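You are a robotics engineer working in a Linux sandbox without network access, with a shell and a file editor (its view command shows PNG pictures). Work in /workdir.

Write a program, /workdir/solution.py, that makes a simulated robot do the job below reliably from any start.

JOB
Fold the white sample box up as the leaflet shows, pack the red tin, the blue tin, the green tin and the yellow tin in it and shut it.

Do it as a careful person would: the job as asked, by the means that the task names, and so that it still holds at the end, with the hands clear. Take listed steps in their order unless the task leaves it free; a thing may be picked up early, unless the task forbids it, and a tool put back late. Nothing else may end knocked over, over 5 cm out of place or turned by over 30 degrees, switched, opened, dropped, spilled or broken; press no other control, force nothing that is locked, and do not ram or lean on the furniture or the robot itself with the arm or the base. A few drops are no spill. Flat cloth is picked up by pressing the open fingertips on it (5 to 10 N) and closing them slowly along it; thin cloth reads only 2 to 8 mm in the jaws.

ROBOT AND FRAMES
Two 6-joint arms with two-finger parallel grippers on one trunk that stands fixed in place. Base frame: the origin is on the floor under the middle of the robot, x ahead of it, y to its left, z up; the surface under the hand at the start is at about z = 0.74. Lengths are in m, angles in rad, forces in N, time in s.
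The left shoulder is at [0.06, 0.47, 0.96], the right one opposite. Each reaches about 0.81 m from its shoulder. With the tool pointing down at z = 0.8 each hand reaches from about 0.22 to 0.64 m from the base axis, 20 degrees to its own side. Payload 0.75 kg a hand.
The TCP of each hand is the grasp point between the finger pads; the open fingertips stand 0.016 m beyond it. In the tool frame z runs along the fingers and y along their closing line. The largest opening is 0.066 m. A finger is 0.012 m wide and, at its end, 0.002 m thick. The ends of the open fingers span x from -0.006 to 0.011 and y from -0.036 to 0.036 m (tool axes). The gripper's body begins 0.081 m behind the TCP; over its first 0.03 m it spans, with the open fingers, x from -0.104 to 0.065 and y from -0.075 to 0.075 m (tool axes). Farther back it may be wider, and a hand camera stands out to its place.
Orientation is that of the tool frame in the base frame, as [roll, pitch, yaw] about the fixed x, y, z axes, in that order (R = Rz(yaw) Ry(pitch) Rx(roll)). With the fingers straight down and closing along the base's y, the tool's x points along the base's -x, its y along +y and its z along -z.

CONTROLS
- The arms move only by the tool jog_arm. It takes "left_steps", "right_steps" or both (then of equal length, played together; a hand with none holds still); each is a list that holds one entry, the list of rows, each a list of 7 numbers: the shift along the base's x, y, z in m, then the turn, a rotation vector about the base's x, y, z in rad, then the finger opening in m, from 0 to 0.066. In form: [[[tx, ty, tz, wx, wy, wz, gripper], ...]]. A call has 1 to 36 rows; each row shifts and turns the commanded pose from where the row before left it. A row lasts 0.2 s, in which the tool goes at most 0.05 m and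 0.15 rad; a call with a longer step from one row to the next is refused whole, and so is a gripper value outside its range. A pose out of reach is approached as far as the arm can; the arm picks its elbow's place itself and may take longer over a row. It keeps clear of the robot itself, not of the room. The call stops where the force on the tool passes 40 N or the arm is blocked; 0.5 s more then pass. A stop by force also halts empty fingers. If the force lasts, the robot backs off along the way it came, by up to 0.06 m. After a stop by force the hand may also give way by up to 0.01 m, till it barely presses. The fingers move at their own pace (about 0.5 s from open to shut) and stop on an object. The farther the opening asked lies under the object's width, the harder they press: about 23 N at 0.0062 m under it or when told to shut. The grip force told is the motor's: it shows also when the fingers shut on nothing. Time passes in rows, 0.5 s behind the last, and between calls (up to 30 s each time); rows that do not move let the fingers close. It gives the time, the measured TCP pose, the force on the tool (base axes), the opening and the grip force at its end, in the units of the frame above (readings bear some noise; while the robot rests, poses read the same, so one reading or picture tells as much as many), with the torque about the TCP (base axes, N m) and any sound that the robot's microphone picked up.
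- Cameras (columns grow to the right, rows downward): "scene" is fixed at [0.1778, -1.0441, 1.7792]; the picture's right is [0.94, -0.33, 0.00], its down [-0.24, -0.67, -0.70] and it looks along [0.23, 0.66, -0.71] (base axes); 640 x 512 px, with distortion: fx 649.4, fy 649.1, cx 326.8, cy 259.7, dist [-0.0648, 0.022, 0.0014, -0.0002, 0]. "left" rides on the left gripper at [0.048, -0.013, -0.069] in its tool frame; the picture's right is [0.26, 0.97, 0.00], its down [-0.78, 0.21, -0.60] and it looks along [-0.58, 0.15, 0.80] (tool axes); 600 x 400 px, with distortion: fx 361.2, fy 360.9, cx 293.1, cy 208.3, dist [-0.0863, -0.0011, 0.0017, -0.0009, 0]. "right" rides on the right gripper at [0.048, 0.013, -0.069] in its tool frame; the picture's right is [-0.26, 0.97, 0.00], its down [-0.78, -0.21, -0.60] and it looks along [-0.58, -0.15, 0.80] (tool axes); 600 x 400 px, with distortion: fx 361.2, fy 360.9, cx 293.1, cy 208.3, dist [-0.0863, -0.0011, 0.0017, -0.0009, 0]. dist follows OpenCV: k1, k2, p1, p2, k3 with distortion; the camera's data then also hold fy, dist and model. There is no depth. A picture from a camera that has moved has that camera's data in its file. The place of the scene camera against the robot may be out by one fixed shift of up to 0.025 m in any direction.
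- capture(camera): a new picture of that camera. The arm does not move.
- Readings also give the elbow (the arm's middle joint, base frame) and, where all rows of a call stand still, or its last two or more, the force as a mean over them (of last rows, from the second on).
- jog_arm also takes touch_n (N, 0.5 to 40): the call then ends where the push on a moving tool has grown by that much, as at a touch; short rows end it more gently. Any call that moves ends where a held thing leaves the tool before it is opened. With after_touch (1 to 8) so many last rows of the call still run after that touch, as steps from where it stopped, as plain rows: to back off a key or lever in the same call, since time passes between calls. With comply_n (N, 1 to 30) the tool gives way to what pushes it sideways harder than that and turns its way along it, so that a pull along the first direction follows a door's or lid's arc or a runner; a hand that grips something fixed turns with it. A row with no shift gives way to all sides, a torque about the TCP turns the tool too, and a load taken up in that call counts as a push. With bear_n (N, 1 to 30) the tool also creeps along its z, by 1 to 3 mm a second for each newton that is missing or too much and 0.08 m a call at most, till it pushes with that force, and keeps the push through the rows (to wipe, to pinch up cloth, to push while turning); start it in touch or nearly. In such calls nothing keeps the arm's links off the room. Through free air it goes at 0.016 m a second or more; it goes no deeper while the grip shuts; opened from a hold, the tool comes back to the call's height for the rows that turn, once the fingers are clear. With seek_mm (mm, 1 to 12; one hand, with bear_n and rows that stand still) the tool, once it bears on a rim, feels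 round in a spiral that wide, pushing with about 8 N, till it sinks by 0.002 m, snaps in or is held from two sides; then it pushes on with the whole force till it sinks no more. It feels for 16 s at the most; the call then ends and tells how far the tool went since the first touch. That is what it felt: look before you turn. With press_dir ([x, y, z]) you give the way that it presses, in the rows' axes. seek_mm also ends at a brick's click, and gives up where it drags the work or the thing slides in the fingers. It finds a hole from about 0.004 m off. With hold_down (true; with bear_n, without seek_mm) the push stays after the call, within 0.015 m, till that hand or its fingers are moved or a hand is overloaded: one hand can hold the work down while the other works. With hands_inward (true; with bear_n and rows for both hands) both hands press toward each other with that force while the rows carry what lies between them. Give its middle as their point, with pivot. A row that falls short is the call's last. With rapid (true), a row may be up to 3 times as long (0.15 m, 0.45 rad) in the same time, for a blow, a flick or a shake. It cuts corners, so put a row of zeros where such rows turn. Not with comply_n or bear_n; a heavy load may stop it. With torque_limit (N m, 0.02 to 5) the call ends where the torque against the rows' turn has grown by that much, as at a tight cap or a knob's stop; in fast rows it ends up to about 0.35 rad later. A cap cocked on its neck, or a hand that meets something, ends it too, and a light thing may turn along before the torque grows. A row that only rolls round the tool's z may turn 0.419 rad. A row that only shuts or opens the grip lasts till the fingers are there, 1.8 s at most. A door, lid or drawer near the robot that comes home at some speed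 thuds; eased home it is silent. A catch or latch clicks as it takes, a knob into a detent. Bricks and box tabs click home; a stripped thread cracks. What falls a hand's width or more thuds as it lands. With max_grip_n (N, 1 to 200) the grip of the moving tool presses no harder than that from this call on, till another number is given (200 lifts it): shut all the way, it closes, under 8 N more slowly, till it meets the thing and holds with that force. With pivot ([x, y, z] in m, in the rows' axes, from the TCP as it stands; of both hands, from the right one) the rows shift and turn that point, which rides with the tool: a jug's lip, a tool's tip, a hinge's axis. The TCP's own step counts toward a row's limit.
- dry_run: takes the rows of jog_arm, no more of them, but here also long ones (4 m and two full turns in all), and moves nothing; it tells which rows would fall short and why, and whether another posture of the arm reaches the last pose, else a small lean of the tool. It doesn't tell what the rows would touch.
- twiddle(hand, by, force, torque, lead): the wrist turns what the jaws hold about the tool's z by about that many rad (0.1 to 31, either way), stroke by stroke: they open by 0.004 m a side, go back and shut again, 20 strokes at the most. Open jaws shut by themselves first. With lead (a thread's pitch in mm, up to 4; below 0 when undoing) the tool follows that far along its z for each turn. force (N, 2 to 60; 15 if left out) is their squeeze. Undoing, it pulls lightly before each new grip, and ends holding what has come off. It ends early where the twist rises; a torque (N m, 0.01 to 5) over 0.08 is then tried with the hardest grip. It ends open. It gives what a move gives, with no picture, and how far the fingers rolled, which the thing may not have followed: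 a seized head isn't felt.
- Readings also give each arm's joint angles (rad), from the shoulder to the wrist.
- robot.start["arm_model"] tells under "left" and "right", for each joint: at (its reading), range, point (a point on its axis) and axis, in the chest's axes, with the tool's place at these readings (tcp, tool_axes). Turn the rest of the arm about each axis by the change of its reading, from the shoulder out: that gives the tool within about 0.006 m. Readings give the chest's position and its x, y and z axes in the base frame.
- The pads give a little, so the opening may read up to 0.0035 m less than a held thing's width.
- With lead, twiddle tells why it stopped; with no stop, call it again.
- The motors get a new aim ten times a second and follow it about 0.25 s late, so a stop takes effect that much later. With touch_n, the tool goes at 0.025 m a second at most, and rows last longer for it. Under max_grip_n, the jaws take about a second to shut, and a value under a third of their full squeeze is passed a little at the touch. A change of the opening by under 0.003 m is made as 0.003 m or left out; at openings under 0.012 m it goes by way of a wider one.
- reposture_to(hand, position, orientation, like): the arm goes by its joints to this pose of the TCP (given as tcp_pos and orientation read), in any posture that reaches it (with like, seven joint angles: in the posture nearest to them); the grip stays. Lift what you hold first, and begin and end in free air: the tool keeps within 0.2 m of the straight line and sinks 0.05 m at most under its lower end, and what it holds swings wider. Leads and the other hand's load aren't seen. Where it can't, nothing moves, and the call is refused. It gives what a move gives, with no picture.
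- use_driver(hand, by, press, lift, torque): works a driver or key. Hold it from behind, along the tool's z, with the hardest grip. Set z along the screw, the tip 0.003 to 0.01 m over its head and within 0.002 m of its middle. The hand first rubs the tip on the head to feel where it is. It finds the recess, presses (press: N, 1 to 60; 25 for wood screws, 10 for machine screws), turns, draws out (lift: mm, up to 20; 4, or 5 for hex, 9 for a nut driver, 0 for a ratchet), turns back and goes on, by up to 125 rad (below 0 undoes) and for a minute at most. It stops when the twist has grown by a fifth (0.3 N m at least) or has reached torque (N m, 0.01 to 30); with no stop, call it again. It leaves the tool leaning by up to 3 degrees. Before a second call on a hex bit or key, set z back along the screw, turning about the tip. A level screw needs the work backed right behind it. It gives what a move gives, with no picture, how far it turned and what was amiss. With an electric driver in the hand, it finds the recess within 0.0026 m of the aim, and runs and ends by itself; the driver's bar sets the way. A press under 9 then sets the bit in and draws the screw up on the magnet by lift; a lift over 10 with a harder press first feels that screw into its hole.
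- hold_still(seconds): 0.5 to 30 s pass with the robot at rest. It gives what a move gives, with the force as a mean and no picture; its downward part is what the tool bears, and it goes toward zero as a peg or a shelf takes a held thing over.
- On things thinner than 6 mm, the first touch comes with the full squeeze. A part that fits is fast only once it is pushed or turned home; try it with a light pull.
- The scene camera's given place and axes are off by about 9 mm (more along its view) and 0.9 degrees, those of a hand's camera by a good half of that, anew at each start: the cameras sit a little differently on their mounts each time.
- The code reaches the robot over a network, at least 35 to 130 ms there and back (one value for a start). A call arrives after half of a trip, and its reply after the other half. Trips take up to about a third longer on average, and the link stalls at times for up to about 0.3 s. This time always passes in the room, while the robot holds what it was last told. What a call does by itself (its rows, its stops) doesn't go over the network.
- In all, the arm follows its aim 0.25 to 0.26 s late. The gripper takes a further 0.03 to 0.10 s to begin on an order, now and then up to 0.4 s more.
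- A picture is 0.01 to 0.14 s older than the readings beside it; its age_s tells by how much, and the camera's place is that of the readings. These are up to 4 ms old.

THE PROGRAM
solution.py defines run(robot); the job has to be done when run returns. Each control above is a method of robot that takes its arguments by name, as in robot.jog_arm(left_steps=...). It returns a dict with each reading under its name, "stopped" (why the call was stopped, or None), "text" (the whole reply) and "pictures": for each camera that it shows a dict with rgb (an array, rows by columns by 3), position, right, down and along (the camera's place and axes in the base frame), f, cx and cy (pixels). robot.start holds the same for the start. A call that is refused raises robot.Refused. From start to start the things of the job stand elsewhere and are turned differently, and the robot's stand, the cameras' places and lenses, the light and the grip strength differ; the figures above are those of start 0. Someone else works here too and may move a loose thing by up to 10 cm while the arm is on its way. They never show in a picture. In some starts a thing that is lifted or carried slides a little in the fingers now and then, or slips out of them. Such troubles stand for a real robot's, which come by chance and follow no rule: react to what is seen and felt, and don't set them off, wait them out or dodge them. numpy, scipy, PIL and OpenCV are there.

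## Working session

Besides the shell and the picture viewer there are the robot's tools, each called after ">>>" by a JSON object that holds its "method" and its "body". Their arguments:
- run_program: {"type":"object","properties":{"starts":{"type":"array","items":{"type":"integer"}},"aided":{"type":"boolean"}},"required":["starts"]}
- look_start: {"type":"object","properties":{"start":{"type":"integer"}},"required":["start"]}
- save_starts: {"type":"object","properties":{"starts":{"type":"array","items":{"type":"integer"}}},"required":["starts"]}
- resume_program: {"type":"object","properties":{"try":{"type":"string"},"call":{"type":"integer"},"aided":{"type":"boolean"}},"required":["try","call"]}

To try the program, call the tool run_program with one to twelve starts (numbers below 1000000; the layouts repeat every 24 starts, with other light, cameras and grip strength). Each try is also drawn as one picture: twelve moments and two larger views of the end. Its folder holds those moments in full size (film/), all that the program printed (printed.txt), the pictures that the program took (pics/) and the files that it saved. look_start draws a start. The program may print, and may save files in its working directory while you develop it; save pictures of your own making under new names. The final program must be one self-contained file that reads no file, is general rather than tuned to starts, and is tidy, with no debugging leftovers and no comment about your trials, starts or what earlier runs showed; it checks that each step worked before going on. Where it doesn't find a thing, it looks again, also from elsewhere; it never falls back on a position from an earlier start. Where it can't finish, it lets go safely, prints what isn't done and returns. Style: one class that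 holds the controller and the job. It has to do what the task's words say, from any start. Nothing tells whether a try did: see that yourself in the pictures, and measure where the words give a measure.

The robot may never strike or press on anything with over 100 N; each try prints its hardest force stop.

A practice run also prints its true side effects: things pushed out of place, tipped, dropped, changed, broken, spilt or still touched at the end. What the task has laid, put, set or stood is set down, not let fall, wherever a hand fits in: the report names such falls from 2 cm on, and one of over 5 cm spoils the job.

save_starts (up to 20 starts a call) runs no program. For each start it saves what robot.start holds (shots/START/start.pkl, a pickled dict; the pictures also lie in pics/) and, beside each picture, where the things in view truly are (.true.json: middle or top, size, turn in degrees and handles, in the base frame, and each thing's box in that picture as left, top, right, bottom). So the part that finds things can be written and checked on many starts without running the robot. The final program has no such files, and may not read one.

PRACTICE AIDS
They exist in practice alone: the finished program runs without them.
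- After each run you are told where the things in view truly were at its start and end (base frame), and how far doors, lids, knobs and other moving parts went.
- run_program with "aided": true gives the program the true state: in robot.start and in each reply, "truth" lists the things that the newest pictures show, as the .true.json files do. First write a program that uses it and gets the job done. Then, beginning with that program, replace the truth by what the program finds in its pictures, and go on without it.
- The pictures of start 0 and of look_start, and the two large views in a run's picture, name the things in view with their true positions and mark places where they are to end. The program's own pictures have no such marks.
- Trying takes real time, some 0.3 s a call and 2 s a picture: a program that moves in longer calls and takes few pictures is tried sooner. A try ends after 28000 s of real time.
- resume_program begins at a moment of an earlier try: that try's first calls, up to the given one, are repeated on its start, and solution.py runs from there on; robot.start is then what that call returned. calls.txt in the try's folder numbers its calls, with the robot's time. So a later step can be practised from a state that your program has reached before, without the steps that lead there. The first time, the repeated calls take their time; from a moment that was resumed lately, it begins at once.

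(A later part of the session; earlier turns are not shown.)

```bash
cd /workdir; cat dev/plan.py dev/job.py
```

```text
    # ------------------------------------------------------------------ keeping clear

    def hand_distance(self, points, pose, opening):
        """Least distances of points from a hand's fingers and from its body."""
        local = (points - pose[0]) @ pose[1]
        x, y, back = np.abs(local[:, 0]), np.abs(local[:, 1]) - opening / 2, -local[:, 2]
        fingers = np.max([-back, back - 0.09, 0.936 * (x - 0.005 - 0.377 * back), x - 0.03,
                          0.92 * (y - 0.002 - 0.42 * back), y - 0.028, -y], axis=0)
        beyond = np.abs(local[:, None] - BODY[:, 0]) - BODY[:, 1]
        body = np.linalg.norm(np.maximum(beyond, 0), axis=2) + np.minimum(beyond.max(2), 0)
        return fingers.min(), body.min()

    @staticmethod
    def hand_points(pose, opening):
        """Points spread over a hand's fingers and over its body."""
        fingers = [[a * (0.005 + 0.377 * back), b * (opening / 2 + 0.002 + 0.4 * back), -back]
                   for back in (0, 0.02, 0.04, 0.065) for a in (-1, 1) for b in (-1, 1)]
        grid = np.stack(np.meshgrid(np.linspace(-1, 1, 5), np.linspace(-1, 1, 5), (-1, 0, 1)), -1).reshape(-1, 1, 3)
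        body = (BODY[:, 0] + grid * BODY[:, 1]).reshape(-1, 3)
        return pose[0] + fingers @ pose[1].T, pose[0] + body @ pose[1].T

    def card_points(self, fold=None, skip=()):
        """Points on the box's edges and faces, but for the panels to skip."""
        origins, axes = self.panels(fold)
        keep = ~np.isin(self.card_panel, [self.names.index(name) for name in skip])
        panel = self.card_panel[keep]
        return origins[panel] + np.einsum("nij,nj->ni", axes[panel], self.card_point[keep])

    def arm_gap(self, q, grip):
        """Distance between the two arms, for joint angles and openings by hand."""
        poses = {hand: self.tip(hand, q[hand]) for hand in HANDS}
        forearms = {hand: np.linspace(*self.links(hand, q[hand])[:2], 9) for hand in HANDS}
        gaps = [np.linalg.norm(forearms["left"][:, None] - forearms["right"], axis=2).min() - 0.08]
        for hand, other in OTHER.items():
            points = np.vstack(self.hand_points(poses[other], grip[other]))
            gaps += [*self.hand_distance(points, poses[hand], grip[hand]),
                     min(self.hand_distance(forearms[other], poses[hand], grip[hand])) - 0.04]
        return min(gaps)

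    def room_gap(self, points):
        """Distance of points from the table with the low things on it, the robot's stand and the leaflet."""
        x, y, z = points.T
        return min((z - TABLE).min(), np.maximum(x - 0.178, z - 0.86).min(),
                   np.max([0.68 - x, y + 0.17, z - 1.01], axis=0).min())

    def free_gap(self, hand, q, grip, card):
        """How far a hand that is on its way stays from all else."""
        pose = self.tip(hand, q)
        other = OTHER[hand]
        return min(*self.hand_distance(card, pose, grip), self.room_gap(np.vstack(self.hand_points(pose, grip))),
                   self.arm_gap({hand: q, other: self.joints(other)}, {hand: grip, other: self.grip[other]}) - 0.005)

    def ease(self, hand, place, axes, grip, card):
        """The least room, in m, that the joints and the hand's body have at a pose for work."""
        q, other = self.joints_for(hand, place, axes), OTHER[hand]
        room = 0.15 * self.joint_room(q)
        if room < 0:
            return room
        return min(room, self.room_gap(self.hand_points((place, axes), grip)[1]),
                   self.hand_distance(card, (place, axes), grip)[1],
                   self.arm_gap({hand: q, other: self.joints(other)}, {hand: grip, other: self.grip[other]}))

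    def around(self, azimuth, tilt, roll=0, spread=(40, 15, 0)):
        """Tool axes near a wish (degrees, in the box's axes), the nearest first."""
        steps = [np.arange(-(reach // size), reach // size + 1) * size for reach, size in zip(spread, (10, 5, 15))]
        changes = sorted(itertools.product(*steps), key=lambda change: np.linalg.norm(change / np.array([10, 5, 15])))
        return [self.turn(Z * self.box_yaw()) @ self.pointing(azimuth + a, tilt + t, roll + r) for a, t, r in changes]

    def choose(self, hand, wishes, path, grip, enough=0.012):
        """The first of the wished tool axes, or its half turn, that leaves the hand room all along path(axes)."""
        card, best = self.card_points(), (0.0, None)
        for wish in wishes:
            for axes in (wish, wish * [-1, -1, 1]):
                room = np.inf
                for pose in path(axes):
                    room = min(room, self.ease(hand, *pose[:2], grip, card))
                    if room <= best[0]:
                        break
                else:
                    best = (room, axes)
            if best[0] > enough:
                break
        if best[1] is None:
            raise Unfinished(f"the {hand} hand has no room for its work")
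        return best[1]

    def route(self, hand, end, grip):
        """Joint-angle stations of a free way to the joint angles end."""
        start, card, wide = self.goal[hand], self.card_points(), max(grip, self.grip[hand])

        def raised(q, height, back):
            place, axes = self.tip(hand, q)
            place = place - back * self.unit((place - SHOULDER[hand]) * [1, 1, 0]) + max(height - place[2], 0) * Z
            return np.clip(self.joints_for(hand, place, axes), JOINT_LOW, JOINT_HIGH)

        enough = min(0.025, *(self.free_gap(hand, q, wide, card) - 0.003 for q in (start, end)))
        best = (-np.inf, None)
        for height, back in ((0.82, 0), (0.87, 0), (0.87, 0.08), (0.93, 0), (0.93, 0.16), (1.0, 0.05), (1.02, 0.2)):
            stations = [raised(start, height, 0), raised(start, height, back), raised(end, height, back),
                        raised(end, height, 0), end]
            gap = min(self.free_gap(hand, q, wide, card) for a, b in zip([start] + stations, stations)
                      for q in np.linspace(a, b, int(np.abs((b - a) * [3, 3, 2, 1, 1, 0.7]).max() / 0.1) + 2)[1:])
            if gap > best[0]:
                best = (gap, stations)
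            if gap >= enough:
                break
        if best[0] < min(enough, 0.003):
            raise Unfinished(f"no free way for the {hand} hand")
        return [b for a, b in zip([start] + best[1], best[1]) if np.abs(b - a).max() > 1e-4] or [end]

    def travel(self, hand, place, axes, grip=None):
        """Takes a hand through free air to a pose."""
        grip = self.grip[hand] if grip is None else grip
        end = self.joints_for(hand, place, axes)
        if self.joint_room(end) < -0.02:
            raise Unfinished(f"a place is out of the {hand} hand's reach")
        if not self.drive({hand: self.swing(hand, self.route(hand, end, grip), grip)}, rest=1):
            raise Unfinished(f"the {hand} hand was stopped on its way")

    def park(self, hand):
        """Lets go of the box, and takes the hand out of the other one's way."""
        if self.force[hand].any():
            self.lift_off(hand, 0.07)
        place = np.array([0.33, 0.38 * SIDE[hand], 1.02])
        if np.linalg.norm(self.tip(hand)[0] - place) > 0.03:
            self.travel(hand, place, self.pointing(-20 * SIDE[hand], 10), OPEN)

    def clear(self):
        for hand in sorted(HANDS, key=lambda hand: (self.force[hand].any(), -SIDE[hand] * self.tip(hand)[0][1])):
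            self.park(hand)

    def take_over(self, hand):
        """Sets the arm's aim to where it stands, so that the aim is known."""
        q = np.clip(self.joints(hand), JOINT_LOW, JOINT_HIGH)
        aim = q + self.lead(hand, q, np.zeros(6))
        _, _, tcp, axes, _ = self.links(hand, aim)
        self.call("reposture_to", hand=hand, position=tcp.tolist(), like=self.reading[hand + "_joint angles"],
                  orientation=Rotation.from_matrix(axes).as_euler("xyz").tolist())
        self.goal[hand], self.aim[hand] = q, aim

    # ------------------------------------------------------------------ getting ready

    def viewpoint(self, hand, target, axes, distance):
        """Place of the fingertips at which the camera has a target in the free part of its picture."""
        ray = self.turn(CAMERA_TURN[hand]) @ self.unit([0, -0.18, 1])
        return target - axes @ (CAMERA_PLACE[hand] - TIP + distance * ray)

    def look_for_blank(self):
        for hand, target in (("left", (0.42, 0.06)), ("right", (0.42, 0.0)), ("left", (0.36, 0.2)),
                             ("right", (0.4, -0.15)), ("left", (0.55, 0.1))):
            axes = self.pointing(-50 * SIDE[hand], 0)
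            self.travel(hand, self.viewpoint(hand, np.array([*target, TABLE]), axes, 0.38), axes)
            found = self.sight_blank(self.snap(hand))
            if found and hand == "left":
                return
            self.park(hand)
            if found:
                return
        raise Unfinished("the flat box was not found")

    def survey_poses(self, hand, count, seed):
        """Poses, as unlike one another as can be, from which the camera sees much of the blank."""
        random = np.random.default_rng(seed)
        card, poses = self.card_points(), []
        for _ in range(4000):
            azimuth, tilt, roll, distance = random.uniform([-90, -5, -180, 0.2], [90, 45, 180, 0.29])
            axes = self.pointing(azimuth - 50 * SIDE[hand], tilt, roll)
            place = self.viewpoint(hand, self.at(0, random.uniform(-50, 110), 0), axes, distance)
            q = self.joints_for(hand, place, axes)
            if (self.joint_room(q) > 0.12 and place[2] > 0.83 and self.camera(hand, q)[1][2] @ [0, -0.18, 1] < -0.7
                    and self.free_gap(hand, q, OPEN, card) > 0.05):
                poses.append((place, axes, q))
            if len(poses) == 120:
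                break
        chosen = poses[:1]
        while 0 < len(chosen) < count:
            chosen.append(max(poses, key=lambda a: min(np.linalg.norm((a[2] - b[2]) * [3, 2, 1, 1, 1, 0.5])
                                                       for b in chosen)))
        return sorted(chosen, key=lambda pose: pose[2][5])

    def survey(self):
        """Finds the blank and, from many views of it, where the hands truly are."""
        for attempt in range(3):
            self.look_for_blank()
            views = []
            for hand in HANDS:
                for place, axes, _ in self.survey_poses(hand, 8, attempt):
                    self.travel(hand, place, axes)
                    view, box = self.snap(hand), (self.box_place, self.box_axes)
                    if self.sight_blank(view):
                        views.append(view)
                    self.box_place, self.box_axes = box
                self.park(hand)
            while min(sum(view["hand"] == hand for view in views) for hand in HANDS) >= 5:
                shares = self.calibrate(views)
                if min(shares) > 0.85:
                    return
                del views[int(np.argmin(shares))]
        raise Unfinished("the arms could not be calibrated on the flat box")

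    def get_ready(self):
        for hand in HANDS:
            self.take_over(hand)
        self.clear()
        self.survey()
```

```bash
cd /workdir; cat dev/fold.py dev/x5.py dev/x4.py dev/xlib.py dev/devtail.py
```

```text
    # ------------------------------------------------------------------ handling the box

    def look(self, hand, x=0, y=0, z=20, distance=0.27):
        """Takes the hand's camera to where it sees a part of the box, and fits the box to the picture."""
        target = self.at(x, y, z)
        axes = self.choose(hand, self.around(-60 * SIDE[hand], 5),
                           lambda axes: [(self.viewpoint(hand, target, axes, distance), axes)], OPEN, 0.03)
        self.travel(hand, self.viewpoint(hand, target, axes, distance), axes, OPEN)
        self.refit(hand)

    @staticmethod
    def finger_at(point, axes, toward, opening=OPEN):
        """The pose that has one fingertip at a point and the other one toward a direction from it."""
        return point + axes[:, 1] * np.sign(axes[:, 1] @ toward) * opening / 2, axes, opening

    def face(self, name, degrees=None):
        """The way that a panel's inside faces."""
        return self.on(name, (0, 0, 1000), degrees) - self.on(name, (0, 0, 0), degrees)

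    def come_down(self, hand, pose, height=0.03):
        self.travel(hand, pose[0] + height * Z, *pose[1:3])
        self.move(hand, (pose[0] + 0.006 * Z, pose[1]), (pose[0] + 0.002 * Z, pose[1]), pose, step=0.01)

    def lift_off(self, hand, height=0.05):
        place, axes = self.tip(hand, self.goal[hand])
        self.move(hand, (place, axes, self.grip[hand], 0 * Z), (place + 0.006 * Z, axes), (place + height * Z, axes),
                  step=0.012)

    def work(self, hand, poses, step=0.004):
        """Moves one hand while the other one, which holds the box down, bears against its pushes."""
        holder = OTHER[hand]
        track = self.line(hand, poses, step)
        down = self.force[holder] * Z
        return self.drive({hand: track, holder: [(self.goal[holder], self.grip[holder], down - force * [0.7, 0.7, 0])
                                                 for _, _, force in track]})

    def hold(self, hand, x, y, tilt=40):
        """Holds the box's floor down with the shut fingers."""
        place = self.at(x, y, 2)
        axes = self.choose(hand, self.around(-80 * SIDE[hand], tilt), lambda axes: [(place, axes)], 0)
        self.come_down(hand, (place, axes, 0), 0.06)
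        self.press(hand, -15 * Z)

    def slide_box(self, hand, goal):
        """Drags the box under the open fingertips to a place, square to the robot."""
        start, yaw = self.at(0, 0, 2), self.box_yaw()
        shift = np.r_[goal - start[:2], 0]

        def path(axes):
            return [(start + share * shift, self.turn(-Z * yaw * share) @ axes) for share in np.linspace(0, 1, 7)]

        axes = self.choose(hand, self.around(-55 * SIDE[hand] - np.degrees(yaw) / 2, 15, 0, (50, 30, 0)), path, OPEN)
        self.come_down(hand, (start, axes, OPEN), 0.06)
        self.press(hand, -5 * Z)
        self.move(hand, *path(axes), step=0.003)
        self.lift_off(hand, 0.06)
        self.box_place, self.box_axes = self.box_place + shift, np.eye(3)

    # ------------------------------------------------------------------ the folds

    def side_axes(self, hand, sign, path):
        lean = self.turn(self.box_axes[:, 1] * np.radians(6 * sign))
        return self.choose(hand, [lean @ axes for axes in self.around(-90 * SIDE[hand], 30, 0, (0, 10, 0))], path, OPEN)

    def pry_side(self, hand, name, ear, edge, normal, push=9):
        """Lifts a flat side by the grip of a fingertip's corner on the edge of its ear, which bends easily."""
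        sign = np.sign(edge[0])
        inward = -sign * self.box_axes[:, 0]
        panel = self.names.index(ear)

        def pose(axes, depth, side_angle, ear_angle, force=0, sink=0.0):
            origins, frames = self.panels(self.folded({name: side_angle, ear: ear_angle}))
            point = origins[panel] + frames[panel] @ (np.r_[edge, -1.5] + depth * np.r_[normal, 0]) / 1000
            corner = 0.0047 * axes[:, 0] * np.sign(axes[2, 0])
            way = self.turn(self.box_axes[:, 1] * np.radians(-0.5 * sign * side_angle)) @ self.box_axes[:, :2] @ normal
            return *self.finger_at(point + corner - sink * Z, axes, inward), force * way

        def path(axes):
            return [pose(axes, -6, 0, 0, 0, 0.003), pose(axes, 2, 0, 0, push, 0.003),
                    *(pose(axes, 2, *angles, push) for angles in ((2, 12), (8, 25), (20, 32), (35, 35), (50, 35), (60, 35)))]

        axes = self.side_axes(hand, sign, path)
        self.come_down(hand, path(axes)[0])
        self.work(hand, path(axes)[1:2], 0.002)
        self.work(hand, path(axes)[2:], 0.003)
        away = pose(axes, 2, 60, 35)
        self.work(hand, [away, (away[0] - 0.02 * inward, axes), (away[0] - 0.02 * inward + 0.02 * Z, axes)], 0.008)
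        self.set_angle(name, 25)

    def bend_side(self, hand, name, y, degrees, seconds):
        """Bends a side that is off the table well past upright and holds it there, so that the crease sets."""
        sign = np.sign(self.creases[self.names.index(name)][0][0])
        inward = -sign * self.box_axes[:, 0]

        def pose(axes, angle, push):
            point = self.on(name, (sign * 130.8, y, -1.5), angle) - 0.012 * Z
            if angle > 90:
                point = self.on(name, (sign * 118.8, y, -1.5), angle)
            point[2] = max(point[2], TABLE + 0.001)
            return *self.finger_at(point, axes, inward), push * self.face(name, max(angle, 60))

        def path(axes):
            first = pose(axes, self.angle(name), 0)
            return [(first[0] - 0.009 * inward, *first[1:]), first,
                    *(pose(axes, angle, 5) for angle in np.linspace(self.angle(name), degrees, 10))]

        axes = self.side_axes(hand, sign, path)
        self.come_down(hand, path(axes)[0], 0.04)
        self.work(hand, path(axes)[1:])
        self.call("hold_still", seconds=seconds)
        self.work(hand, [pose(axes, angle, 0) for angle in (110, 90, 70, 50)], 0.008)
        self.lift_off(hand)
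        self.set_angle(name, 75)

    def fold_ear(self, hand, name, degrees, seconds):
        """Sweeps an ear in with the shut fingers and holds it there."""
        x, y = np.sign(self.outlines[self.names.index(name)].mean(0))

        def pose(axes, angle, push=0.0):
            return self.on(name, (x * 114, y * 110, -8), angle), axes, 0, push * self.face(name, angle)

        def path(axes):
            return [pose(axes, self.angle(name) - 25),
                    *(pose(axes, angle, 1) for angle in np.linspace(self.angle(name), degrees, 10))]

        axes = self.choose(hand, self.around(-50 * SIDE[hand], 5, 0, (30, 15, 90)), path, 0)
        self.come_down(hand, path(axes)[0], 0.05)
        self.work(hand, path(axes)[1:], 0.006)
        self.call("hold_still", seconds=seconds)
        self.work(hand, [pose(axes, angle) for angle in (135, 110, 85, 60)], 0.008)
        self.lift_off(hand, 0.04)
        self.set_angle(name, 85)
def exp(s):
    global SPLIT; SPLIT=1
    s.clear(); s.hold('left',0,-95); s.use_truth()
    s.pry_side('right','side right','front ear right',(128.9,-103),(-1,0)); s.refit('right'); s.tell('pried')
    s.clear(); s.hold('left',0,-51); s.use_truth()
    s.pry_side('right','side left','front ear left',(-124.5,-116.5),(0.88,0.476)); s.refit('right'); s.tell('pried')
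def exp(s):
    s.slide_box('right',np.array([0.40,0.01])); s.look('right'); s.mark('slid'); s.hold('right',0,-20); s.look('left')
    for n,sec in(('side right',10),('side left',30)):
        s.pry_side('left',n,-15); s.refit('left'); s.tell('pried')
        s.bend_side('left',n,20,140,sec); s.refit('left'); s.look('left'); s.tell('bent'); s.mark(n)
    for n,d,sec in(('back ear right',150,1),('back ear left',170,1)):
        s.fold_ear('left',n,d,sec); s.look('left'); s.tell(n)
    s.clear(); s.hold('left',0,20); s.look('right')
    for n,d,sec in(('front ear right',170,1),('front ear left',170,10)):
        s.fold_ear('right',n,d,sec); s.look('right'); s.tell(n)
def hold(s,h,x,y,az,tilt=20,roll=0,F=20):
    A=s.near(h,[s.at(x,y,0)],az,tilt,roll)
    s.travel(h,s.at(x,y,30),A,0); s.move(h,(s.at(x,y,1),A),(s.at(x,y,1),A,0,-F*Z),step=0.004); s.tell('hold',h)
def free(s,h,up=0.05):
    p,A=s.tip(h,s.goal[h]); s.move(h,(p,A,s.grip[h],0*Z),(p+up*Z,A),step=0.01)
def hook(s,h,name,pt,inward,lam,mu,N,Ft,angles,G=OPEN):
    pt=np.array([*pt,-1.5]); inw=np.array([*inward,0.]); w=s.box_axes@inw; side=np.cross(Z,w)
    z=s.turn(w*np.radians(mu))@s.turn(-side*np.radians(lam))@-Z
    best=None
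    for sg in(1,-1):
        B=s.tool_axes(z,-sg*w); off=B@[0,sg*G/2,0]; e=min(s.ease(h,s.on(name,pt,a)-off,B,G,s.card_points()) for a in(0,angles[-1]))
        if best is None or e>best[0]: best=(e,B,off)
    e,B,off=best; print(name,'lam',lam,mu,N,'ease',round(e,3)); o=OTHER[h]; F0=s.force[o]
    def t(n): print(' ',n,rd(s.inbox(s.tip(h)[0]+off),1),rd((s.tip(h)[0]-s.tip(h,s.goal[h])[0])*1000),s.truth())
    p=s.on(name,pt-8*inw,0)-off
    s.travel(h,p+0.025*Z,B,G); s.move(h,(p-0.001*Z,B),step=0.004)
    p=s.on(name,pt+2*inw,0)-off-0.001*Z
    s.move(h,(p,B),step=0.002); t('in')
    for a in [0]+angles:
        R=s.turn(side*np.radians(a)); F=R@(N*w+Ft*Z*min(a/8,1))
        s.drive({h:s.line(h,[(s.on(name,pt+2*inw,a)-off-0.001*Z*(a==0),B,G,F)],0.002),o:s.line(o,[(*s.tip(o,s.goal[o]),0,F0-F*[1,1,0])],0.002)}); t(f'a{a}')
    s.snap(h); s.scene(); s.press(o,F0)
    s.move(h,(s.on(name,pt+2*inw,a)-off,B,G,0*Z),(s.on(name,pt-12*inw,a)-off,B),(s.on(name,pt-12*inw,a)-off+0.02*Z,B)); t('off'); s.use_truth()


import pickle, copy, time, traceback, base64, zlib
np.set_printoptions(suppress=True, linewidth=200, precision=4)
def rd(v,n=0): 
    a=np.round(np.asarray(v,float),n); return (a.astype(int) if n==0 else a).tolist()
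SPLIT=0
NOSTATE=('robot','log','states','names','parents','creases','outlines','carries','edge_point','edge_out','edge_panel','edge_crease','card_point','card_panel','notes')
TN={'left side':'side left','right side':'side right','left front ear':'front ear left','right front ear':'front ear right','left back ear':'back ear left','right back ear':'back ear right','front wall':'front','wall top':'rim','inner wall':'inner','back wall':'back','lid':'lid','left lid wing':'wing left','right lid wing':'wing right','tuck flap':'flap','lid flap':'flap'}
SHORT={'side left':'sL','side right':'sR','front ear left':'feL','front ear right':'feR','back ear left':'beL','back ear right':'beR','wing left':'wL','wing right':'wR'}
class Dev(BoxPacker):
    def __init__(s,robot):
        s.log={}; s.states={}; s.n=0; s.notes=[]; s.tr={}
        if STATE:
            st=pickle.loads(zlib.decompress(base64.b64decode(STATE)))
            class R: start=st['reading']
            super().__init__(R); s.robot=robot; s.__dict__.update(st)
            if 'left_tcp_pos' in robot.start:
                d=max(np.abs(np.array(robot.start[h+'_tcp_pos'])-s.reading[h+'_tcp_pos']).max() for h in HANDS)
                if d>0.0005: print('resume differs',d)
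                s.reading=robot.start
        else: super().__init__(robot)
        s.log[s.n]=('start',{},dict(robot.start)); s.eat(robot.start)
    def eat(s,r):
        for t in r.get('truth',[]): s.tr[t['name'].replace('white sample box ','')]=dict(t,n=s.n)
    def keep(s):
        st={k:v for k,v in s.__dict__.items() if k not in NOSTATE}
        st['reading']={k:v for k,v in s.reading.items() if k not in('pictures','arm_model','text')}
        s.states[s.n]=copy.deepcopy(st)
    def mark(s,name):
        s.keep(); print(f'== {name} @{s.n} t={s.reading["time_s"]:.0f}')
    def note(s,*a): s.notes.append(f'{s.n}: '+' '.join(map(str,a)))
    def call(s,name,**k):
        r=super().call(name,**k); s.n+=1; s.log[s.n]=(name,k,dict(r)); s.eat(r); s.keep()
        if name!='capture': s.note(*[f"{h[0]}{rd(s.inbox(s.tip(h)[0]))} e{rd((s.tip(h)[0]-s.tip(h,s.goal[h])[0])@s.box_axes*1000)} g{r[h+'_grip_width']*1000:.0f} F{np.linalg.norm(r[h+'_wrist_force']):.0f}" for h in HANDS if h+'_steps' in k],s.truth(),'<'+[f.name for f in traceback.extract_stack() if f.name not in('call','drive','move','press')][-1])
        for key in r:
            if 'reach' in key: print(s.n,key,r[key])
        if r['stopped']: print(s.n,'STOP',r['stopped'])
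        for key in r:
            if 'sound' in key or 'heard' in key: print(s.n,key,r[key])
        return r
    def near(s,h,places,az,tilt,roll,grip=0,need=0.008):
        W=s.box_axes@s.pointing(az,tilt,roll); card=s.card_points(); C=[]
        for a in range(az-60,az+61,10):
            for t in range(tilt-30,tilt+31,5):
                for r in range(-180,180,10):
                    A=s.box_axes@s.pointing(a,t,r); M=W.T@A
                    C.append((-(M[2,2]+abs(M[0,0]+M[1,1])+1e-3*M[0,0]),a,t,r,A))
        for c,a,t,r,A in sorted(C,key=lambda c:c[0]):
            if all(s.ease(h,p,A,grip,card)>need for p in places):
                if (a,t,r)!=(az,tilt,roll): print('  use',h,a,t,r)
                return A
        raise Unfinished('no orientation')
    def refit(s,hand,*a,**k):
        if getattr(s,'cheat',True): s.snap(hand); s.use_truth()
        else: super().refit(hand,*a,**k)
    def work(s,hand,poses,*a,**k):
        if not SPLIT: return super().work(hand,poses,*a,**k)
        for i in range(0,len(poses),SPLIT): r=super().work(hand,poses[i:i+SPLIT],*a,**k)
        return r
    def scene(s): s.call('capture',camera='scene')
    def inbox(s,p): return (p-s.box_place)@s.box_axes*1000+[0,0,1.5]
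    def truth(s):
        b=s.tr.get('white sample box')
        if not b: return ''
        return f"box {rd(np.array(b['centre'])*1000)} y{b['yaw']:.0f} t{b['tilt']:.0f} "+' '.join(f"{SHORT.get(TN.get(k,k),TN.get(k,k))}{'' if t['n']==s.n else '?'}={t['now']:.0f}" for k,t in s.tr.items() if 'now' in t and abs(t['now'])>=1)
    def tell(s,name='',*hands):
        print(s.n,name,*[f"{h[0]}{rd(s.inbox(s.tip(h)[0]),1)} e{rd((s.tip(h)[0]-s.tip(h,s.goal[h])[0])@s.box_axes*1000,1)}" for h in hands],s.truth())
    def use_truth(s):
        for k,t in s.tr.items():
            if k in TN: s.set_angle(TN[k],t['now'])
        p,y=s.true_pose(); d,dy,c=getattr(s,'gauge',(np.array([.0028,-.0023,0]),-0.006,np.array([.433,.072,0])))
        s.box_place=c+s.turn(Z*dy)@(p-c)+d; s.box_place[2]=TABLE+CARD/2; s.box_axes=s.turn(Z*(y+dy))
    def true_pose(s):
        b=s.tr['white sample box']; P=[(np.zeros(3),b['centre'])]+[(s.creases[s.names.index(TN[k])][0],t['pivot']) for k,t in s.tr.items() if k in('left side','right side','front wall','back wall') and t['n']==b['n']]
        a,w=np.array(P).transpose(1,0,2); a0,w0=a-a.mean(0),w-w.mean(0); y0=np.radians(b['yaw'])
        y=np.arctan2((a0[:,0]*w0[:,1]-a0[:,1]*w0[:,0]).sum()+0.003*np.sin(y0),(a0*w0)[:,:2].sum()+0.003*np.cos(y0))
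        return w.mean(0)-s.turn(Z*y)@a.mean(0),y
    def sight_blank(s,v):
        r=super().sight_blank(v); s.note('sight',r,len(v.get('marks',[[]])[0])); return r
    def calibrate(s,views):
        r=super().calibrate(views); s.note('calib',rd(r,2))
        if s.tr: p,y=s.true_pose(); s.gauge=(s.box_place-p,s.box_yaw()-y,p); s.note('gauge',s.gauge)
        for h in HANDS: s.note(h,rd(np.degrees(s.calibration[h][:6]),1),rd(s.calibration[h][6:]*1000,1))
        return r
    def save(s):
        pickle.dump(s.log,open('log.pkl','wb')); pickle.dump(s.states,open('states.pkl','wb')); open('notes.txt','w').write('\n'.join(s.notes)+'\n')
def run(robot):
    s=Dev(robot)
    try: exp(s)
    except Exception: print(traceback.format_exc()[-900:])
    finally: s.mark('end'); s.save()
```

```bash
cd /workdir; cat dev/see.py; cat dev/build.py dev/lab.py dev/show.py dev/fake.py
```

```text
    # ------------------------------------------------------------------ the box's shape

    def build_blank(self):
        """Lists the panels, and sample points along their edges."""
        def mirrored(outline):
            return [(-x, y) for x, y in outline[::-1]]

        self.names, self.parents, self.creases, self.outlines = [], [], [], []
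        for name, parent, (x, y), (ax, ay), outline in BLANK:
            if name.endswith("*"):
                kinds = ((" right", x, ay, outline), (" left", -x, -ay, mirrored(outline)))
            else:
                kinds = (("", x, ay, outline + mirrored(outline)),)
            for suffix, crease_x, axis_y, corners in kinds:
                self.parents.append(self.names.index(parent.replace("*", suffix)) if parent else None)
                self.names.append(name.replace("*", suffix))
                self.creases.append((np.array([crease_x, y, 0]) / 1000, np.array([ax, axis_y, 0.0])))
                self.outlines.append(np.array(corners, np.float32) / 1000)
        self.carries = np.eye(len(self.names), dtype=bool)
        for panel in range(len(self.names) - 1, 0, -1):
            self.carries[self.parents[panel]] |= self.carries[panel]
        inner = self.names.index("inner")
        solid = list(enumerate(self.outlines)) + [(inner, np.float32(tab) / 1000) for tab in (TAB, mirrored(TAB))]
        holes = [(0, np.float32(slot) / 1000) for slot in (SLOT, mirrored(SLOT))]
        samples = []
        for number, (panel, corners) in enumerate(solid + holes):
            for a, b in zip(corners, np.roll(corners, -1, 0)):
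                count = max(int(np.linalg.norm(b - a) / 0.004), 1)
                out = self.unit([b[1] - a[1], a[0] - b[0]])
                for share in (np.arange(count) + 0.5) / count:
                    point = a + share * (b - a)
                    beside = [other for other, shape in solid if number < len(solid)
                              and cv2.pointPolygonTest(shape, tuple(point + 0.0005 * out), False) > 0]
                    if panel not in beside:
                        samples.append([*point, 0, *out, 0, panel, max(panel, beside[0]) if beside else 0])
        samples = np.array(samples)
        self.edge_point, self.edge_out = samples[:, :3], samples[:, 3:6]
        self.edge_panel, self.edge_crease = samples[:, 6:].T.astype(int)
        grid = np.stack(np.meshgrid(np.arange(-0.12, 0.13, 0.015), np.arange(-0.155, 0.3, 0.015), 0), -1).reshape(-1, 3)
        owner, inside = np.nonzero([self.outside(panel, grid) < 0 for panel in range(len(self.names))])
        self.card_point, self.card_panel = np.r_[self.edge_point, grid[inside]], np.r_[self.edge_panel, owner]

    def panels(self, fold=None):
        """Origin and axes that take each panel from the flat blank to its place in the room."""
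        fold = self.fold if fold is None else fold
        origins, axes = [self.box_place], [self.box_axes]
        for panel in range(1, len(self.names)):
            point, axis = self.creases[panel]
            parent = self.parents[panel]
            axes.append(axes[parent] @ self.turn(axis * fold[panel]))
            origins.append(origins[parent] + (axes[parent] - axes[panel]) @ point)
        return np.array(origins), np.array(axes)

    def outside(self, panel, points):
        """How far points in a panel's plane lie outside its outline; negative within."""
        corners = self.outlines[panel]
        along = np.roll(corners, -1, 0) - corners
        normals = self.unit(np.c_[along[:, 1], -along[:, 0]])
        return (points[..., :2] @ normals.T - (corners * normals).sum(1)).max(-1)

    def at(self, x, y, z):
        """A point given in mm from the middle of the box's floor, z from the table."""
        return self.box_place + self.box_axes @ (np.array([x, y, z]) / 1000 - Z * CARD / 2)

    def folded(self, angles):
        """The creases' angles with those of some panels, given by name in degrees, replaced."""
        fold = self.fold.copy()
        for name, degrees in angles.items():
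            fold[self.names.index(name)] = np.radians(degrees)
        return fold

    def on(self, name, point, degrees=None):
        """Where a point of a panel, in mm as on the flat blank, lies with the panel folded so far."""
        origins, axes = self.panels(self.folded({} if degrees is None else {name: degrees}))
        panel = self.names.index(name)
        return origins[panel] + axes[panel] @ np.array(point) / 1000

    def angle(self, name):
        return np.degrees(self.fold[self.names.index(name)])

    def set_angle(self, name, degrees):
        self.fold[self.names.index(name)] = np.radians(degrees)

    def box_yaw(self):
        return np.arctan2(self.box_axes[1, 0], self.box_axes[0, 0])

    # ------------------------------------------------------------------ pictures

    @staticmethod
    def project(view, points):
        """Pixels of points in the room."""
        place, axes = view["pose"]
        local = (points - place) @ axes
        x, y = (local[..., k] / np.maximum(local[..., 2], 1e-4) for k in (0, 1))
        k1, k2, p1, p2, _ = view["dist"]
        x, y = np.clip(x, -1.3, 1.3), np.clip(y, -1.0, 1.0)
        r2 = x * x + y * y
        gain = 1 + k1 * r2 + k2 * r2 * r2
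        return np.stack([(x * gain + 2 * p1 * x * y + p2 * (r2 + 2 * x * x)) * view["f"] + view["cx"],
                         (y * gain + 2 * p2 * x * y + p1 * (r2 + 2 * y * y)) * view["fy"] + view["cy"]], -1)

    @staticmethod
    def pick(image, pixels, beyond=0):
        """Values of an image at an array of pixels (rows of lists of them)."""
        pixels = pixels.astype(np.float32)
        return cv2.remap(image, pixels[..., 0], pixels[..., 1], cv2.INTER_LINEAR, borderValue=beyond)

    def snap(self, hand):
        return self.make_view(hand, self.call("capture", camera=hand)["pictures"][hand])

    def make_view(self, hand, picture):
        """A hand camera's picture with its true pose, its whiteness and where the dark robot hides things."""
        rgb = picture["rgb"].astype(np.float32)
        white = cv2.GaussianBlur(rgb.min(2), (0, 0), 0.7)
        level = np.percentile(white, 97)
        dark = (cv2.GaussianBlur(rgb.max(2), (0, 0), 1.0) < 0.4 * level).astype(np.uint8)
        dark = cv2.dilate(cv2.morphologyEx(dark, cv2.MORPH_OPEN, np.ones((13, 13))), np.ones((11, 11)))
        return dict(picture, hand=hand, q=self.joints(hand), pose=self.camera(hand), white=white / level, dark=dark,
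                    opening=self.reading[hand + "_grip_width"])

    def visible_edges(self, view, fold=None, only=None):
        """Points on the box's edges that a view shows: place, way along the edge, way off the card, panel."""
        fold = self.fold if fold is None else fold
        origins, axes = self.panels(fold)
        eye = view["pose"][0]
        keep = (self.edge_crease == 0) | (np.abs(fold[self.edge_crease]) > 0.7)
        if only is not None:
            keep &= only[self.edge_panel]
        panel, crease = self.edge_panel[keep], self.edge_crease[keep]
        points = origins[panel] + np.einsum("nij,nj->ni", axes[panel], self.edge_point[keep])
        out = np.einsum("nij,nj->ni", axes[panel], self.edge_out[keep])
        normal = axes[panel][:, :, 2]
        facing = (self.unit(eye - points) * normal).sum(1)
        points = points + np.sign(facing)[:, None] * normal * CARD / 2
        sees_inside = ((eye - origins) * axes[:, :, 2]).sum(1) > 0
        neighbour = np.where(crease == panel, np.array([0] + self.parents[1:])[crease], crease)
        keep = (np.abs(facing) > 0.1) & ((crease == 0) | ((facing < 0) & sees_inside[neighbour]))
        for other in range(len(self.names)):
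            near, far = (eye - origins[other]) @ axes[other], (points - origins[other]) @ axes[other]
            through = (near[2] * far[:, 2] < 0) & (np.abs(far[:, 2]) > 0.002) & (panel != other)
            if through.any():
                hit = near + (far[through] - near) * (near[2] / (near[2] - far[through, 2:]))
                keep[through] &= self.outside(other, hit) > 0.002
        return points[keep], np.cross(normal, out)[keep], out[keep], panel[keep]

    def edge_profiles(self, view, edges, reach):
        """Across each edge point: the drop in whiteness at offsets up to reach, and where the picture tells it."""
        points, along, out, _ = edges
        pixels = self.project(view, points)
        tangent = self.unit(self.project(view, points + 1e-4 * along) - pixels)
        across = np.c_[tangent[:, 1], -tangent[:, 0]]
        across *= np.sign(((self.project(view, points + 1e-4 * out) - pixels) * across).sum(1))[:, None]
        offsets = np.arange(-reach - 2, reach + 2.01, 0.5)
        spots = pixels[:, None] + offsets[:, None] * across[:, None]
        white = self.pick(view["white"], spots)
        clear = self.pick(view["dark"], spots, 1) == 0
        clear &= np.all((spots > 3) & (spots < np.array(view["white"].shape[::-1]) - 4), axis=2)
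        return pixels, across, offsets[2:-2], white[:, :-4] - white[:, 4:], clear[:, 2:-2]

    def match_edges(self, view, reach):
        """Pairs the visible edge points with the nearest card edges in the picture."""
        edges = self.visible_edges(view)
        pixels, across, offsets, drop, clear = self.edge_profiles(view, edges, reach)
        peak = (drop >= np.roll(drop, 1, 1)) & (drop > np.roll(drop, -1, 1)) & (np.abs(offsets) <= reach)
        merit = (peak & clear & (drop > 0.04)) * np.minimum(drop, 0.15) * np.exp(-0.5 * (offsets / reach) ** 2)
        good = np.flatnonzero((merit.max(1) > 0) & clear[:, len(offsets) // 2])
        best = merit[good].argmax(1)
        before, here, after = (drop[good, best + k] for k in (-1, 0, 1))
        offset = offsets[best] + 0.25 * (before - after) / (before - 2 * here + after - 1e-9)
        return edges[0][good], edges[3][good], pixels[good] + offset[:, None] * across[good], across[good]

    def fit_box(self, view, shift, lift, bend, reaches, slack=1.0):
        """Fits the box's pose and creases, and the camera's pose, to a view; returns how many edge points agree.

        shift, lift and bend say how far the box may have slid, risen and folded (m, m, rad per crease);
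        slack scales how far the camera may lie from where the calibration puts it.
        """
        spread = np.r_[[0.001 * slack] * 3, [0.005 * slack] * 3, shift, shift, lift, lift * 8, lift * 8, shift * 8,
                       np.broadcast_to(bend, self.fold.shape)[1:]] + 1e-7
        total = np.zeros(len(spread))
        for reach in reaches:
            points, panel, found, across = self.match_edges(view, reach)
            if len(points) < 12:
                return 0
            origins, axes = self.panels()
            pixels = self.project(view, points)
            miss = ((pixels - found) * across).sum(1)
            slope = np.stack([((self.project(view, points + 1e-5 * e) - pixels) * across).sum(1)
                              for e in (X, Y, Z)], 1) / 1e-5
            columns = [-slope, -np.cross(points - view["pose"][0], slope),
                       slope, np.cross(points - self.box_place, slope)]
            for k, (point, axis) in list(enumerate(self.creases))[1:]:
                lever = points - origins[k] - axes[k] @ point
                columns.append(np.cross(lever, slope) @ (axes[k] @ axis) * self.carries[k, panel])
            jacobian = np.column_stack(columns)
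            step = np.zeros(len(spread))
            for scale in np.maximum(reach / np.array([2.0, 3.0, 4.0, 5.0]), 0.8):
                weight = 0.2 / scale ** 2 / (1 + ((miss + jacobian @ step) / scale) ** 2) ** 2
                step = -np.linalg.solve(jacobian.T @ (weight[:, None] * jacobian) + np.diag(spread ** -2.0),
                                        jacobian.T @ (weight * miss) + total / spread ** 2)
            total += step
            view["pose"] = (view["pose"][0] + step[:3], self.turn(step[3:6]) @ view["pose"][1])
            self.box_place = self.box_place + step[6:9]
            self.box_axes = self.turn(step[9:12]) @ self.box_axes
            self.fold = self.fold + np.r_[0, step[12:]]
        return int(np.sum(np.abs(miss + jacobian @ step) < 1.0))

    def find_blank(self, view):
        """Searches the whole table for the flat blank; returns how well its shape matches."""
        cell = 0.004
        xs, ys = np.meshgrid(np.arange(-0.1, 1.0, cell), np.arange(-0.55, 0.6, cell))
        pixels = self.project(view, np.stack([xs, ys, np.full_like(xs, TABLE + CARD)], -1))
        seen = self.pick(view["dark"], pixels, 1) == 0
        rgb = cv2.GaussianBlur(view["rgb"].astype(np.float32), (0, 0), 1.0)
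        pale = self.pick(rgb[..., 2] / (rgb[..., 0] + 1), pixels)
        bright = seen & (self.pick(view["white"], pixels) > 0.5)
        if bright.sum() < 500:
            return 0.0
        limit = cv2.threshold(np.uint8(np.clip(pale[bright], 0, 1.27) * 200), 0, 1, cv2.THRESH_OTSU)[0] / 200
        evidence = np.float32(np.where(bright & (pale > limit), 1, -1) * seen)
        best = (0.0,)
        for yaw in np.radians(np.arange(-180, 180, 3)):
            shape = np.zeros((171, 171), np.uint8)
            for outline in self.outlines:
                corners = outline @ self.turn(Z * yaw)[:2, :2].T / cell + 85
                cv2.fillPoly(shape, [np.round(corners * 16).astype(np.int32)], 1, shift=4)
            pattern = 2 * np.float32(shape) - cv2.dilate(shape, np.ones((9, 9)))
            _, score, _, (column, row) = cv2.minMaxLoc(cv2.matchTemplate(evidence, pattern, cv2.TM_CCORR))
            best = max(best, (score / np.abs(pattern).sum(), xs[0, column + 85], ys[row + 85, 0], yaw))
        if best[0] > 0:
            self.box_place = np.array([best[1], best[2], TABLE + CARD / 2])
            self.box_axes = self.turn(Z * best[3])
        return best[0]

    # ------------------------------------------------------------------ calibration

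    def fit_mount(self, hand, views):
        """Finds the camera's place on the hand from the outline of the open fingers."""
        shade = np.max([view["rgb"].max(2) for view in views], axis=0).astype(np.float32)
        shade = cv2.GaussianBlur(shade / np.percentile(shade, 80), (0, 0), 0.7)
        points, along = [], []
        for side in (1, -1):
            y = views[0]["opening"] / 2 - 0.0002
            for start, way, lengths, sense in (([0.0087, y + 0.003, TIP[2]], [0.195, 0.454, -1], (0.002, 0.022), 1),
                                               ([-0.0008, y, TIP[2]], [-0.377, 0.107, -1], (0.002, 0.022), -1),
                                               ([-0.0008, y, TIP[2]], X, (0.002, 0.0075), 1)):
                for length in np.linspace(*lengths, 8):
                    points.append((start + length * np.array(way)) * [1, side, 1])
                    along.append(np.array(way) * [1, side, 1] * side * sense)
        points, along = np.array(points), np.array(along)

        def pixels(shift, of):
            return self.project(dict(views[0], pose=(CAMERA_PLACE[hand] + shift, self.turn(CAMERA_TURN[hand]))), of)

        shift = np.zeros(3)
        for reach in (70, 50, 30, 15, 8, 4):
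            here = pixels(shift, points)
            tangent = self.unit(pixels(shift, points + 1e-5 * along) - here)
            across = np.c_[tangent[:, 1], -tangent[:, 0]]
            offsets = np.arange(-reach - 3, reach + 3, 0.25)
            profile = self.pick(shade, here[:, None] + offsets[:, None] * across[:, None], 1)
            rise = (profile[:, 16:-8] - profile[:, 8:-16]) * (profile[:, :-24] < 0.4)
            found = here + offsets[12 + rise.argmax(1), None] * across
            fit = least_squares(lambda s: ((pixels(s, points) - found) * across).sum(1), shift,
                                loss="soft_l1", f_scale=reach / 8, x_scale=0.001)
            shift = fit.x
        if np.median(np.abs(fit.fun)) > 1.0:
            raise Unfinished(f"the {hand} camera does not show its fingers clearly")
        return shift

    def sight_blank(self, view):
        """Finds the flat blank in a view alone; keeps its edge points, in the blank's axes, with the view."""
        if self.find_blank(view) < 0.1:
            return False
        agreeing = self.fit_box(view, 0.05, 0.02, 0, (20, 14, 9, 6, 4, 3, 2), slack=0)
        points, _, found, across = self.match_edges(view, 2)
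        view["marks"] = (points - self.box_place) @ self.box_axes, found, across
        return agreeing > 80 and agreeing > 0.75 * self.edges_in_sight(view)

    def edges_in_sight(self, view):
        return int(self.edge_profiles(view, self.visible_edges(view), 0)[4].all(1).sum())

    def calibrate(self, views):
        """Finds both arms' true geometry and the blank's pose; returns each view's share of edge points that fit."""
        size = len(ARM_SPREAD)
        centre = np.zeros((2, size))
        centre[:, 11:14] = [self.fit_mount(hand, [view for view in views if view["hand"] == hand]) for hand in HANDS]
        spread = ARM_SPREAD.copy()
        spread[11:14] = 0.0003
        levers = np.array([TIP - CAMERA_PLACE[hand] for hand in HANDS])

        def misses(values):
            arms, (x, y, yaw) = values[3:3 + 2 * size].reshape(2, size), values[:3]
            plays = values[3 + 2 * size:].reshape(-1, 6)
            prior = arms - centre
            prior[:, 11:14] += np.cross(arms[:, 14:17], levers)
            parts = []
            for view, play in zip(views, plays):
                points, found, across = view["marks"]
                pose = self.camera(view["hand"], view["q"] + play, arms[HANDS.index(view["hand"])])
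                pixels = self.project(dict(view, pose=pose), points @ self.turn(Z * yaw).T + [x, y, TABLE + CARD / 2])
                parts.append(((pixels - found) * across).sum(1) / 1.5)
            return parts + [(prior / spread).ravel(), (plays / np.repeat([0.001, 0.003], 3)).ravel()]

        guess = np.r_[self.box_place[:2], self.box_yaw(), centre.ravel(), np.zeros(6 * len(views))]
        values = least_squares(lambda v: np.concatenate(misses(v)), guess, x_scale=0.01, max_nfev=10, ftol=1e-4).x
        self.calibration = dict(zip(HANDS, values[3:3 + 2 * size].reshape(2, size)))
        self.box_place = np.array([*values[:2], TABLE + CARD / 2])
        self.box_axes = self.turn(Z * values[2])
        return [np.mean(np.abs(part) < 0.7) for part in misses(values)[:len(views)]]
import sys,glob,pickle,base64,zlib,os
D=os.path.dirname(os.path.abspath(__file__))+'/'
PARTS=['core.py','plan.py','see.py','job.py','fold.py']
def source(): return ''.join(open(D+p).read() for p in PARTS)
def rundir(run,start='*'): return sorted(glob.glob(f'/workdir/runs/{int(run):03d}_start{start}'))[0]
if __name__=='__main__':
    state=''
    if len(sys.argv)>2:
        st=pickle.load(open(rundir(sys.argv[2],sys.argv[3])+'/states.pkl','rb'))[int(sys.argv[4])]
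        state=base64.b64encode(zlib.compress(pickle.dumps(st))).decode()
    src=source()+open(D+'devtail.py').read()+open(D+'xlib.py').read()+open(D+sys.argv[1]+'.py').read()+f'STATE={state!r}\n'
    compile(src,'solution.py','exec'); open('/workdir/solution.py','w').write(src)
import sys,pickle,numpy as np,cv2
sys.path.insert(0,'/workdir/dev')
import build
from vis import mosaic
STATE=''
exec(compile(build.source()+open(build.D+'devtail.py').read(),'/workdir/solution.py','exec'))
def getlog(run,start='*'): return pickle.load(open(build.rundir(run,start)+'/log.pkl','rb'))
def getstates(run,start='*'): return pickle.load(open(build.rundir(run,start)+'/states.pkl','rb'))
def getdev(run,n,start='*'):
    st=getstates(run,start)[n]
    class R: start=st['reading']
    s=Dev(R); s.__dict__.update(st); return s
def pics(run,start='*',lo=0,hi=9999,cams=None):
    out=[]
    for n,(name,k,r) in getlog(run,start).items():
        if name=='capture' and lo<=n<=hi and (not cams or k['camera'][0] in cams):
            im=r['pictures'][k['camera']]['rgb'].copy(); cv2.putText(im,f"{n} {k['camera']}",(5,20),0,0.7,(255,0,0),2); out.append(im)
    return out
import sys; sys.path.insert(0,'/workdir/dev')
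from lab import *
a=sys.argv[1:]
run,_,st=a[0].partition('_')
P=pics(run,st or '*',int(a[1]) if len(a)>1 else 0,int(a[2]) if len(a)>2 else 9999,a[3] if len(a)>3 else None)
n=int(a[4]) if len(a)>4 else 3
mosaic(P,min(n,len(P)),'/workdir/v/a.png',float(a[5]) if len(a)>5 else 1)
"""dry test of an experiment with an ideal robot (no pictures)"""
import sys,pickle,numpy as np
from scipy.spatial.transform import Rotation as Ro
G={}; exec(compile(open('/workdir/solution.py').read(),'/workdir/solution.py','exec'),G)
class Fake:
    class Refused(Exception): pass
    def __init__(s): s.start={} if G['STATE'] else pickle.load(open('/workdir/shots/%s/start.pkl'%(sys.argv[1:] or ['7'])[0],'rb')); s.t=0
    def reply(s):
        r={'stopped':None,'text':'','time_s':s.t}
        for h in G['HANDS']:
            _,_,p,A,_=s.d.links(h,s.d.goal[h]); r[h+'_tcp_pos']=p; r[h+'_orientation']=Ro.from_matrix(A).as_euler('xyz'); r[h+'_grip_width']=s.d.grip[h]; r[h+'_joint angles']=[0]*7
            r[h+'_mean force']=r[h+'_wrist_torque']=r[h+'_wrist_force']=[0,0,0]
            if s.d.joint_room(s.d.goal[h])<0: print('   !! joint room',h,s.d.goal[h])
            g=s.d.room_gap(s.d.hand_points(s.d.tip(h,s.d.goal[h]),0)[1])
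            if g<0.003: print('   !! room',h,g)
        gap=s.d.arm_gap(s.d.goal,s.d.grip)
        if gap<0.004: print('   !! arm gap',round(gap,3))
        return r
    def jog_arm(s,**k): s.t+=0.6+0.2*len((k.get('left_steps') or k.get('right_steps'))[0]); return s.reply()
    def reposture_to(s,**k): return s.reply()
    def dry_run(s,**k): return {'text':''}
    def hold_still(s,**k): return s.reply()
    def capture(s,camera): return {'stopped':None,'pictures':PICS}
PICS=pickle.load(open('/workdir/shots/7/start.pkl','rb'))['pictures']
f=Fake(); d=G['Dev'](f); f.d=d
if not G['STATE']:
    def sight(v): d.box_place=np.array([.433,.072,.7415]); return True
    G['Dev'].sight_blank=lambda s,v:sight(v); G['Dev'].calibrate=lambda s,v:[1]
G['Dev'].refit=lambda *a,**k:None
G['Dev'].use_truth=lambda *a,**k:None
G['exp'](d)
```

>>> {"method": "resume_program", "body": {"try": "018_start7", "call": 49, "aided": true}}

```text
start 7: the program ran to its end; ended at 195 s after 36 calls; force stops 0; side effects: sample box is still touched; picture: runs/020_start7/film.png
truly, at the start (base frame, m): white sample box middle [0.433, 0.072, 0.741], turned 1.0 degrees; red tin middle [0.402, -0.24, 0.754], turned -100.0 degrees; white sample box inside top [0.433, 0.074, 0.743], turned 1.0 degrees; blue tin middle [0.479, -0.237, 0.754], turned -91.0 degrees; green tin middle [0.557, -0.234, 0.754], turned -82.0 degrees; yellow tin middle [0.635, -0.231, 0.754], turned -73.0 degrees; white sample box left side middle [0.321, 0.07, 0.741], turned to 0.0 degrees (shut 90.0, open 0.0); tin carrier middle [0.518, -0.235, 0.743], turned -88.0 degrees; green cloth middle [0.51, -0.414, 0.758], its own corners [[0.488, -0.306, 0.741], [0.493, -0.423, 0.745], [0.501,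 -0.579, 0.741], [0.6, -0.346, 0.741]], 38% lying open; white sample box left front ear middle [0.324, -0.032, 0.741], turned to -0.0 degrees (shut 90.0, open 0.0); white sample box left back ear middle [0.32, 0.17, 0.741], turned to 0.0 degrees (shut 90.0, open 0.0); white sample box front wall middle [0.435, -0.029, 0.741], turned to -0.0 degrees (shut 90.0, open 0.0); white sample box wall top middle [0.436, -0.052, 0.741], turned to -0.0 degrees (shut 90.0, open 0.0); white sample box back wall middle [0.43, 0.174, 0.741], turned to -0.0 degrees (shut 90.0, open 0.0); white sample box inner wall middle [0.436, -0.074, 0.741], turned to -0.0 degrees (shut 90.0, open 0.0); white sample box right side middle [0.544, 0.075, 0.741], turned to 0.0 degrees (shut 90.0, open 0.0)
truly, at the end (base frame, m): white sample box middle [0.401, 0.011, 0.741], turned -1.0 degrees; red tin middle [0.402, -0.24, 0.754], turned -100.0 degrees; white sample box inside top [0.401, 0.013, 0.743], turned -1.0 degrees; blue tin middle [0.479, -0.237, 0.754], turned -91.0 degrees; green tin middle [0.557, -0.234, 0.754], turned -82.0 degrees; yellow tin middle [0.635, -0.231, 0.754], turned -73.0 degrees; white sample box front wall middle [0.4, -0.09, 0.742], turned to 0.0 degrees (shut 90.0, open 0.0); white sample box wall top middle [0.399, -0.113, 0.742], turned to 0.0 degrees (shut 90.0, open 0.0); white sample box left front ear middle [0.289, -0.09, 0.741], turned to 0.0 degrees (shut 90.0, open 0.0); white sample box inner wall middle [0.399, -0.136, 0.742], turned to 0.0 degrees (shut 90.0, open 0.0); white sample box right front ear middle [0.504, -0.091, 0.759], turned to 21.7 degrees (shut 90.0, open 0.0); white sample box right side middle [0.51, 0.009, 0.751], turned to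 30.0 degrees (shut 90.0, open 0.0); white sample box left side middle [0.29, 0.013, 0.741], turned to 0.0 degrees (shut 90.0, open 0.0); white sample box back wall middle [0.403, 0.112, 0.741], turned to 0.0 degrees (shut 90.0, open 0.0); white sample box left back ear middle [0.292, 0.113, 0.742], turned to 0.0 degrees (shut 90.0, open 0.0); tin carrier middle [0.518, -0.235, 0.743], turned -88.0 degrees
truly, parts that move: white sample box left side turns from 90 (shut) to 0 (open) degrees: 0 at the start, 0 to 0 on the way, 0 at the end; white sample box left front ear turns from 90 (shut) to 0 (open) degrees: -0 at the start, -0 to 0.2 on the way, 0 at the end; white sample box left back ear turns from 90 (shut) to 0 (open) degrees: 0 at the start, 0 to 0 on the way, 0 at the end; white sample box front wall turns from 90 (shut) to 0 (open) degrees: -0 at the start, -0 to 0.2 on the way, 0 at the end; white sample box wall top turns from 90 (shut) to 0 (open) degrees: -0 at the start, -0 to -0 on the way, 0 at the end; white sample box back wall turns from 90 (shut) to 0 (open) degrees: -0 at the start, -0.3 to -0 on the way, 0 at the end; white sample box inner wall turns from 90 (shut) to 0 (open) degrees: -0 at the start, -0 to -0 on the way, 0 at the end; white sample box right side turns from 90 (shut) to 0 (open) degrees: 0 at the start, 0 to 64.4 on the way, 30 at the end
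66 pried box [401, 12, 742] y-1 t0 sR=30 feR=22
85 pried box [401, 11, 741] y-1 t0 sR=30 feR=22
== end @85 t=195
```

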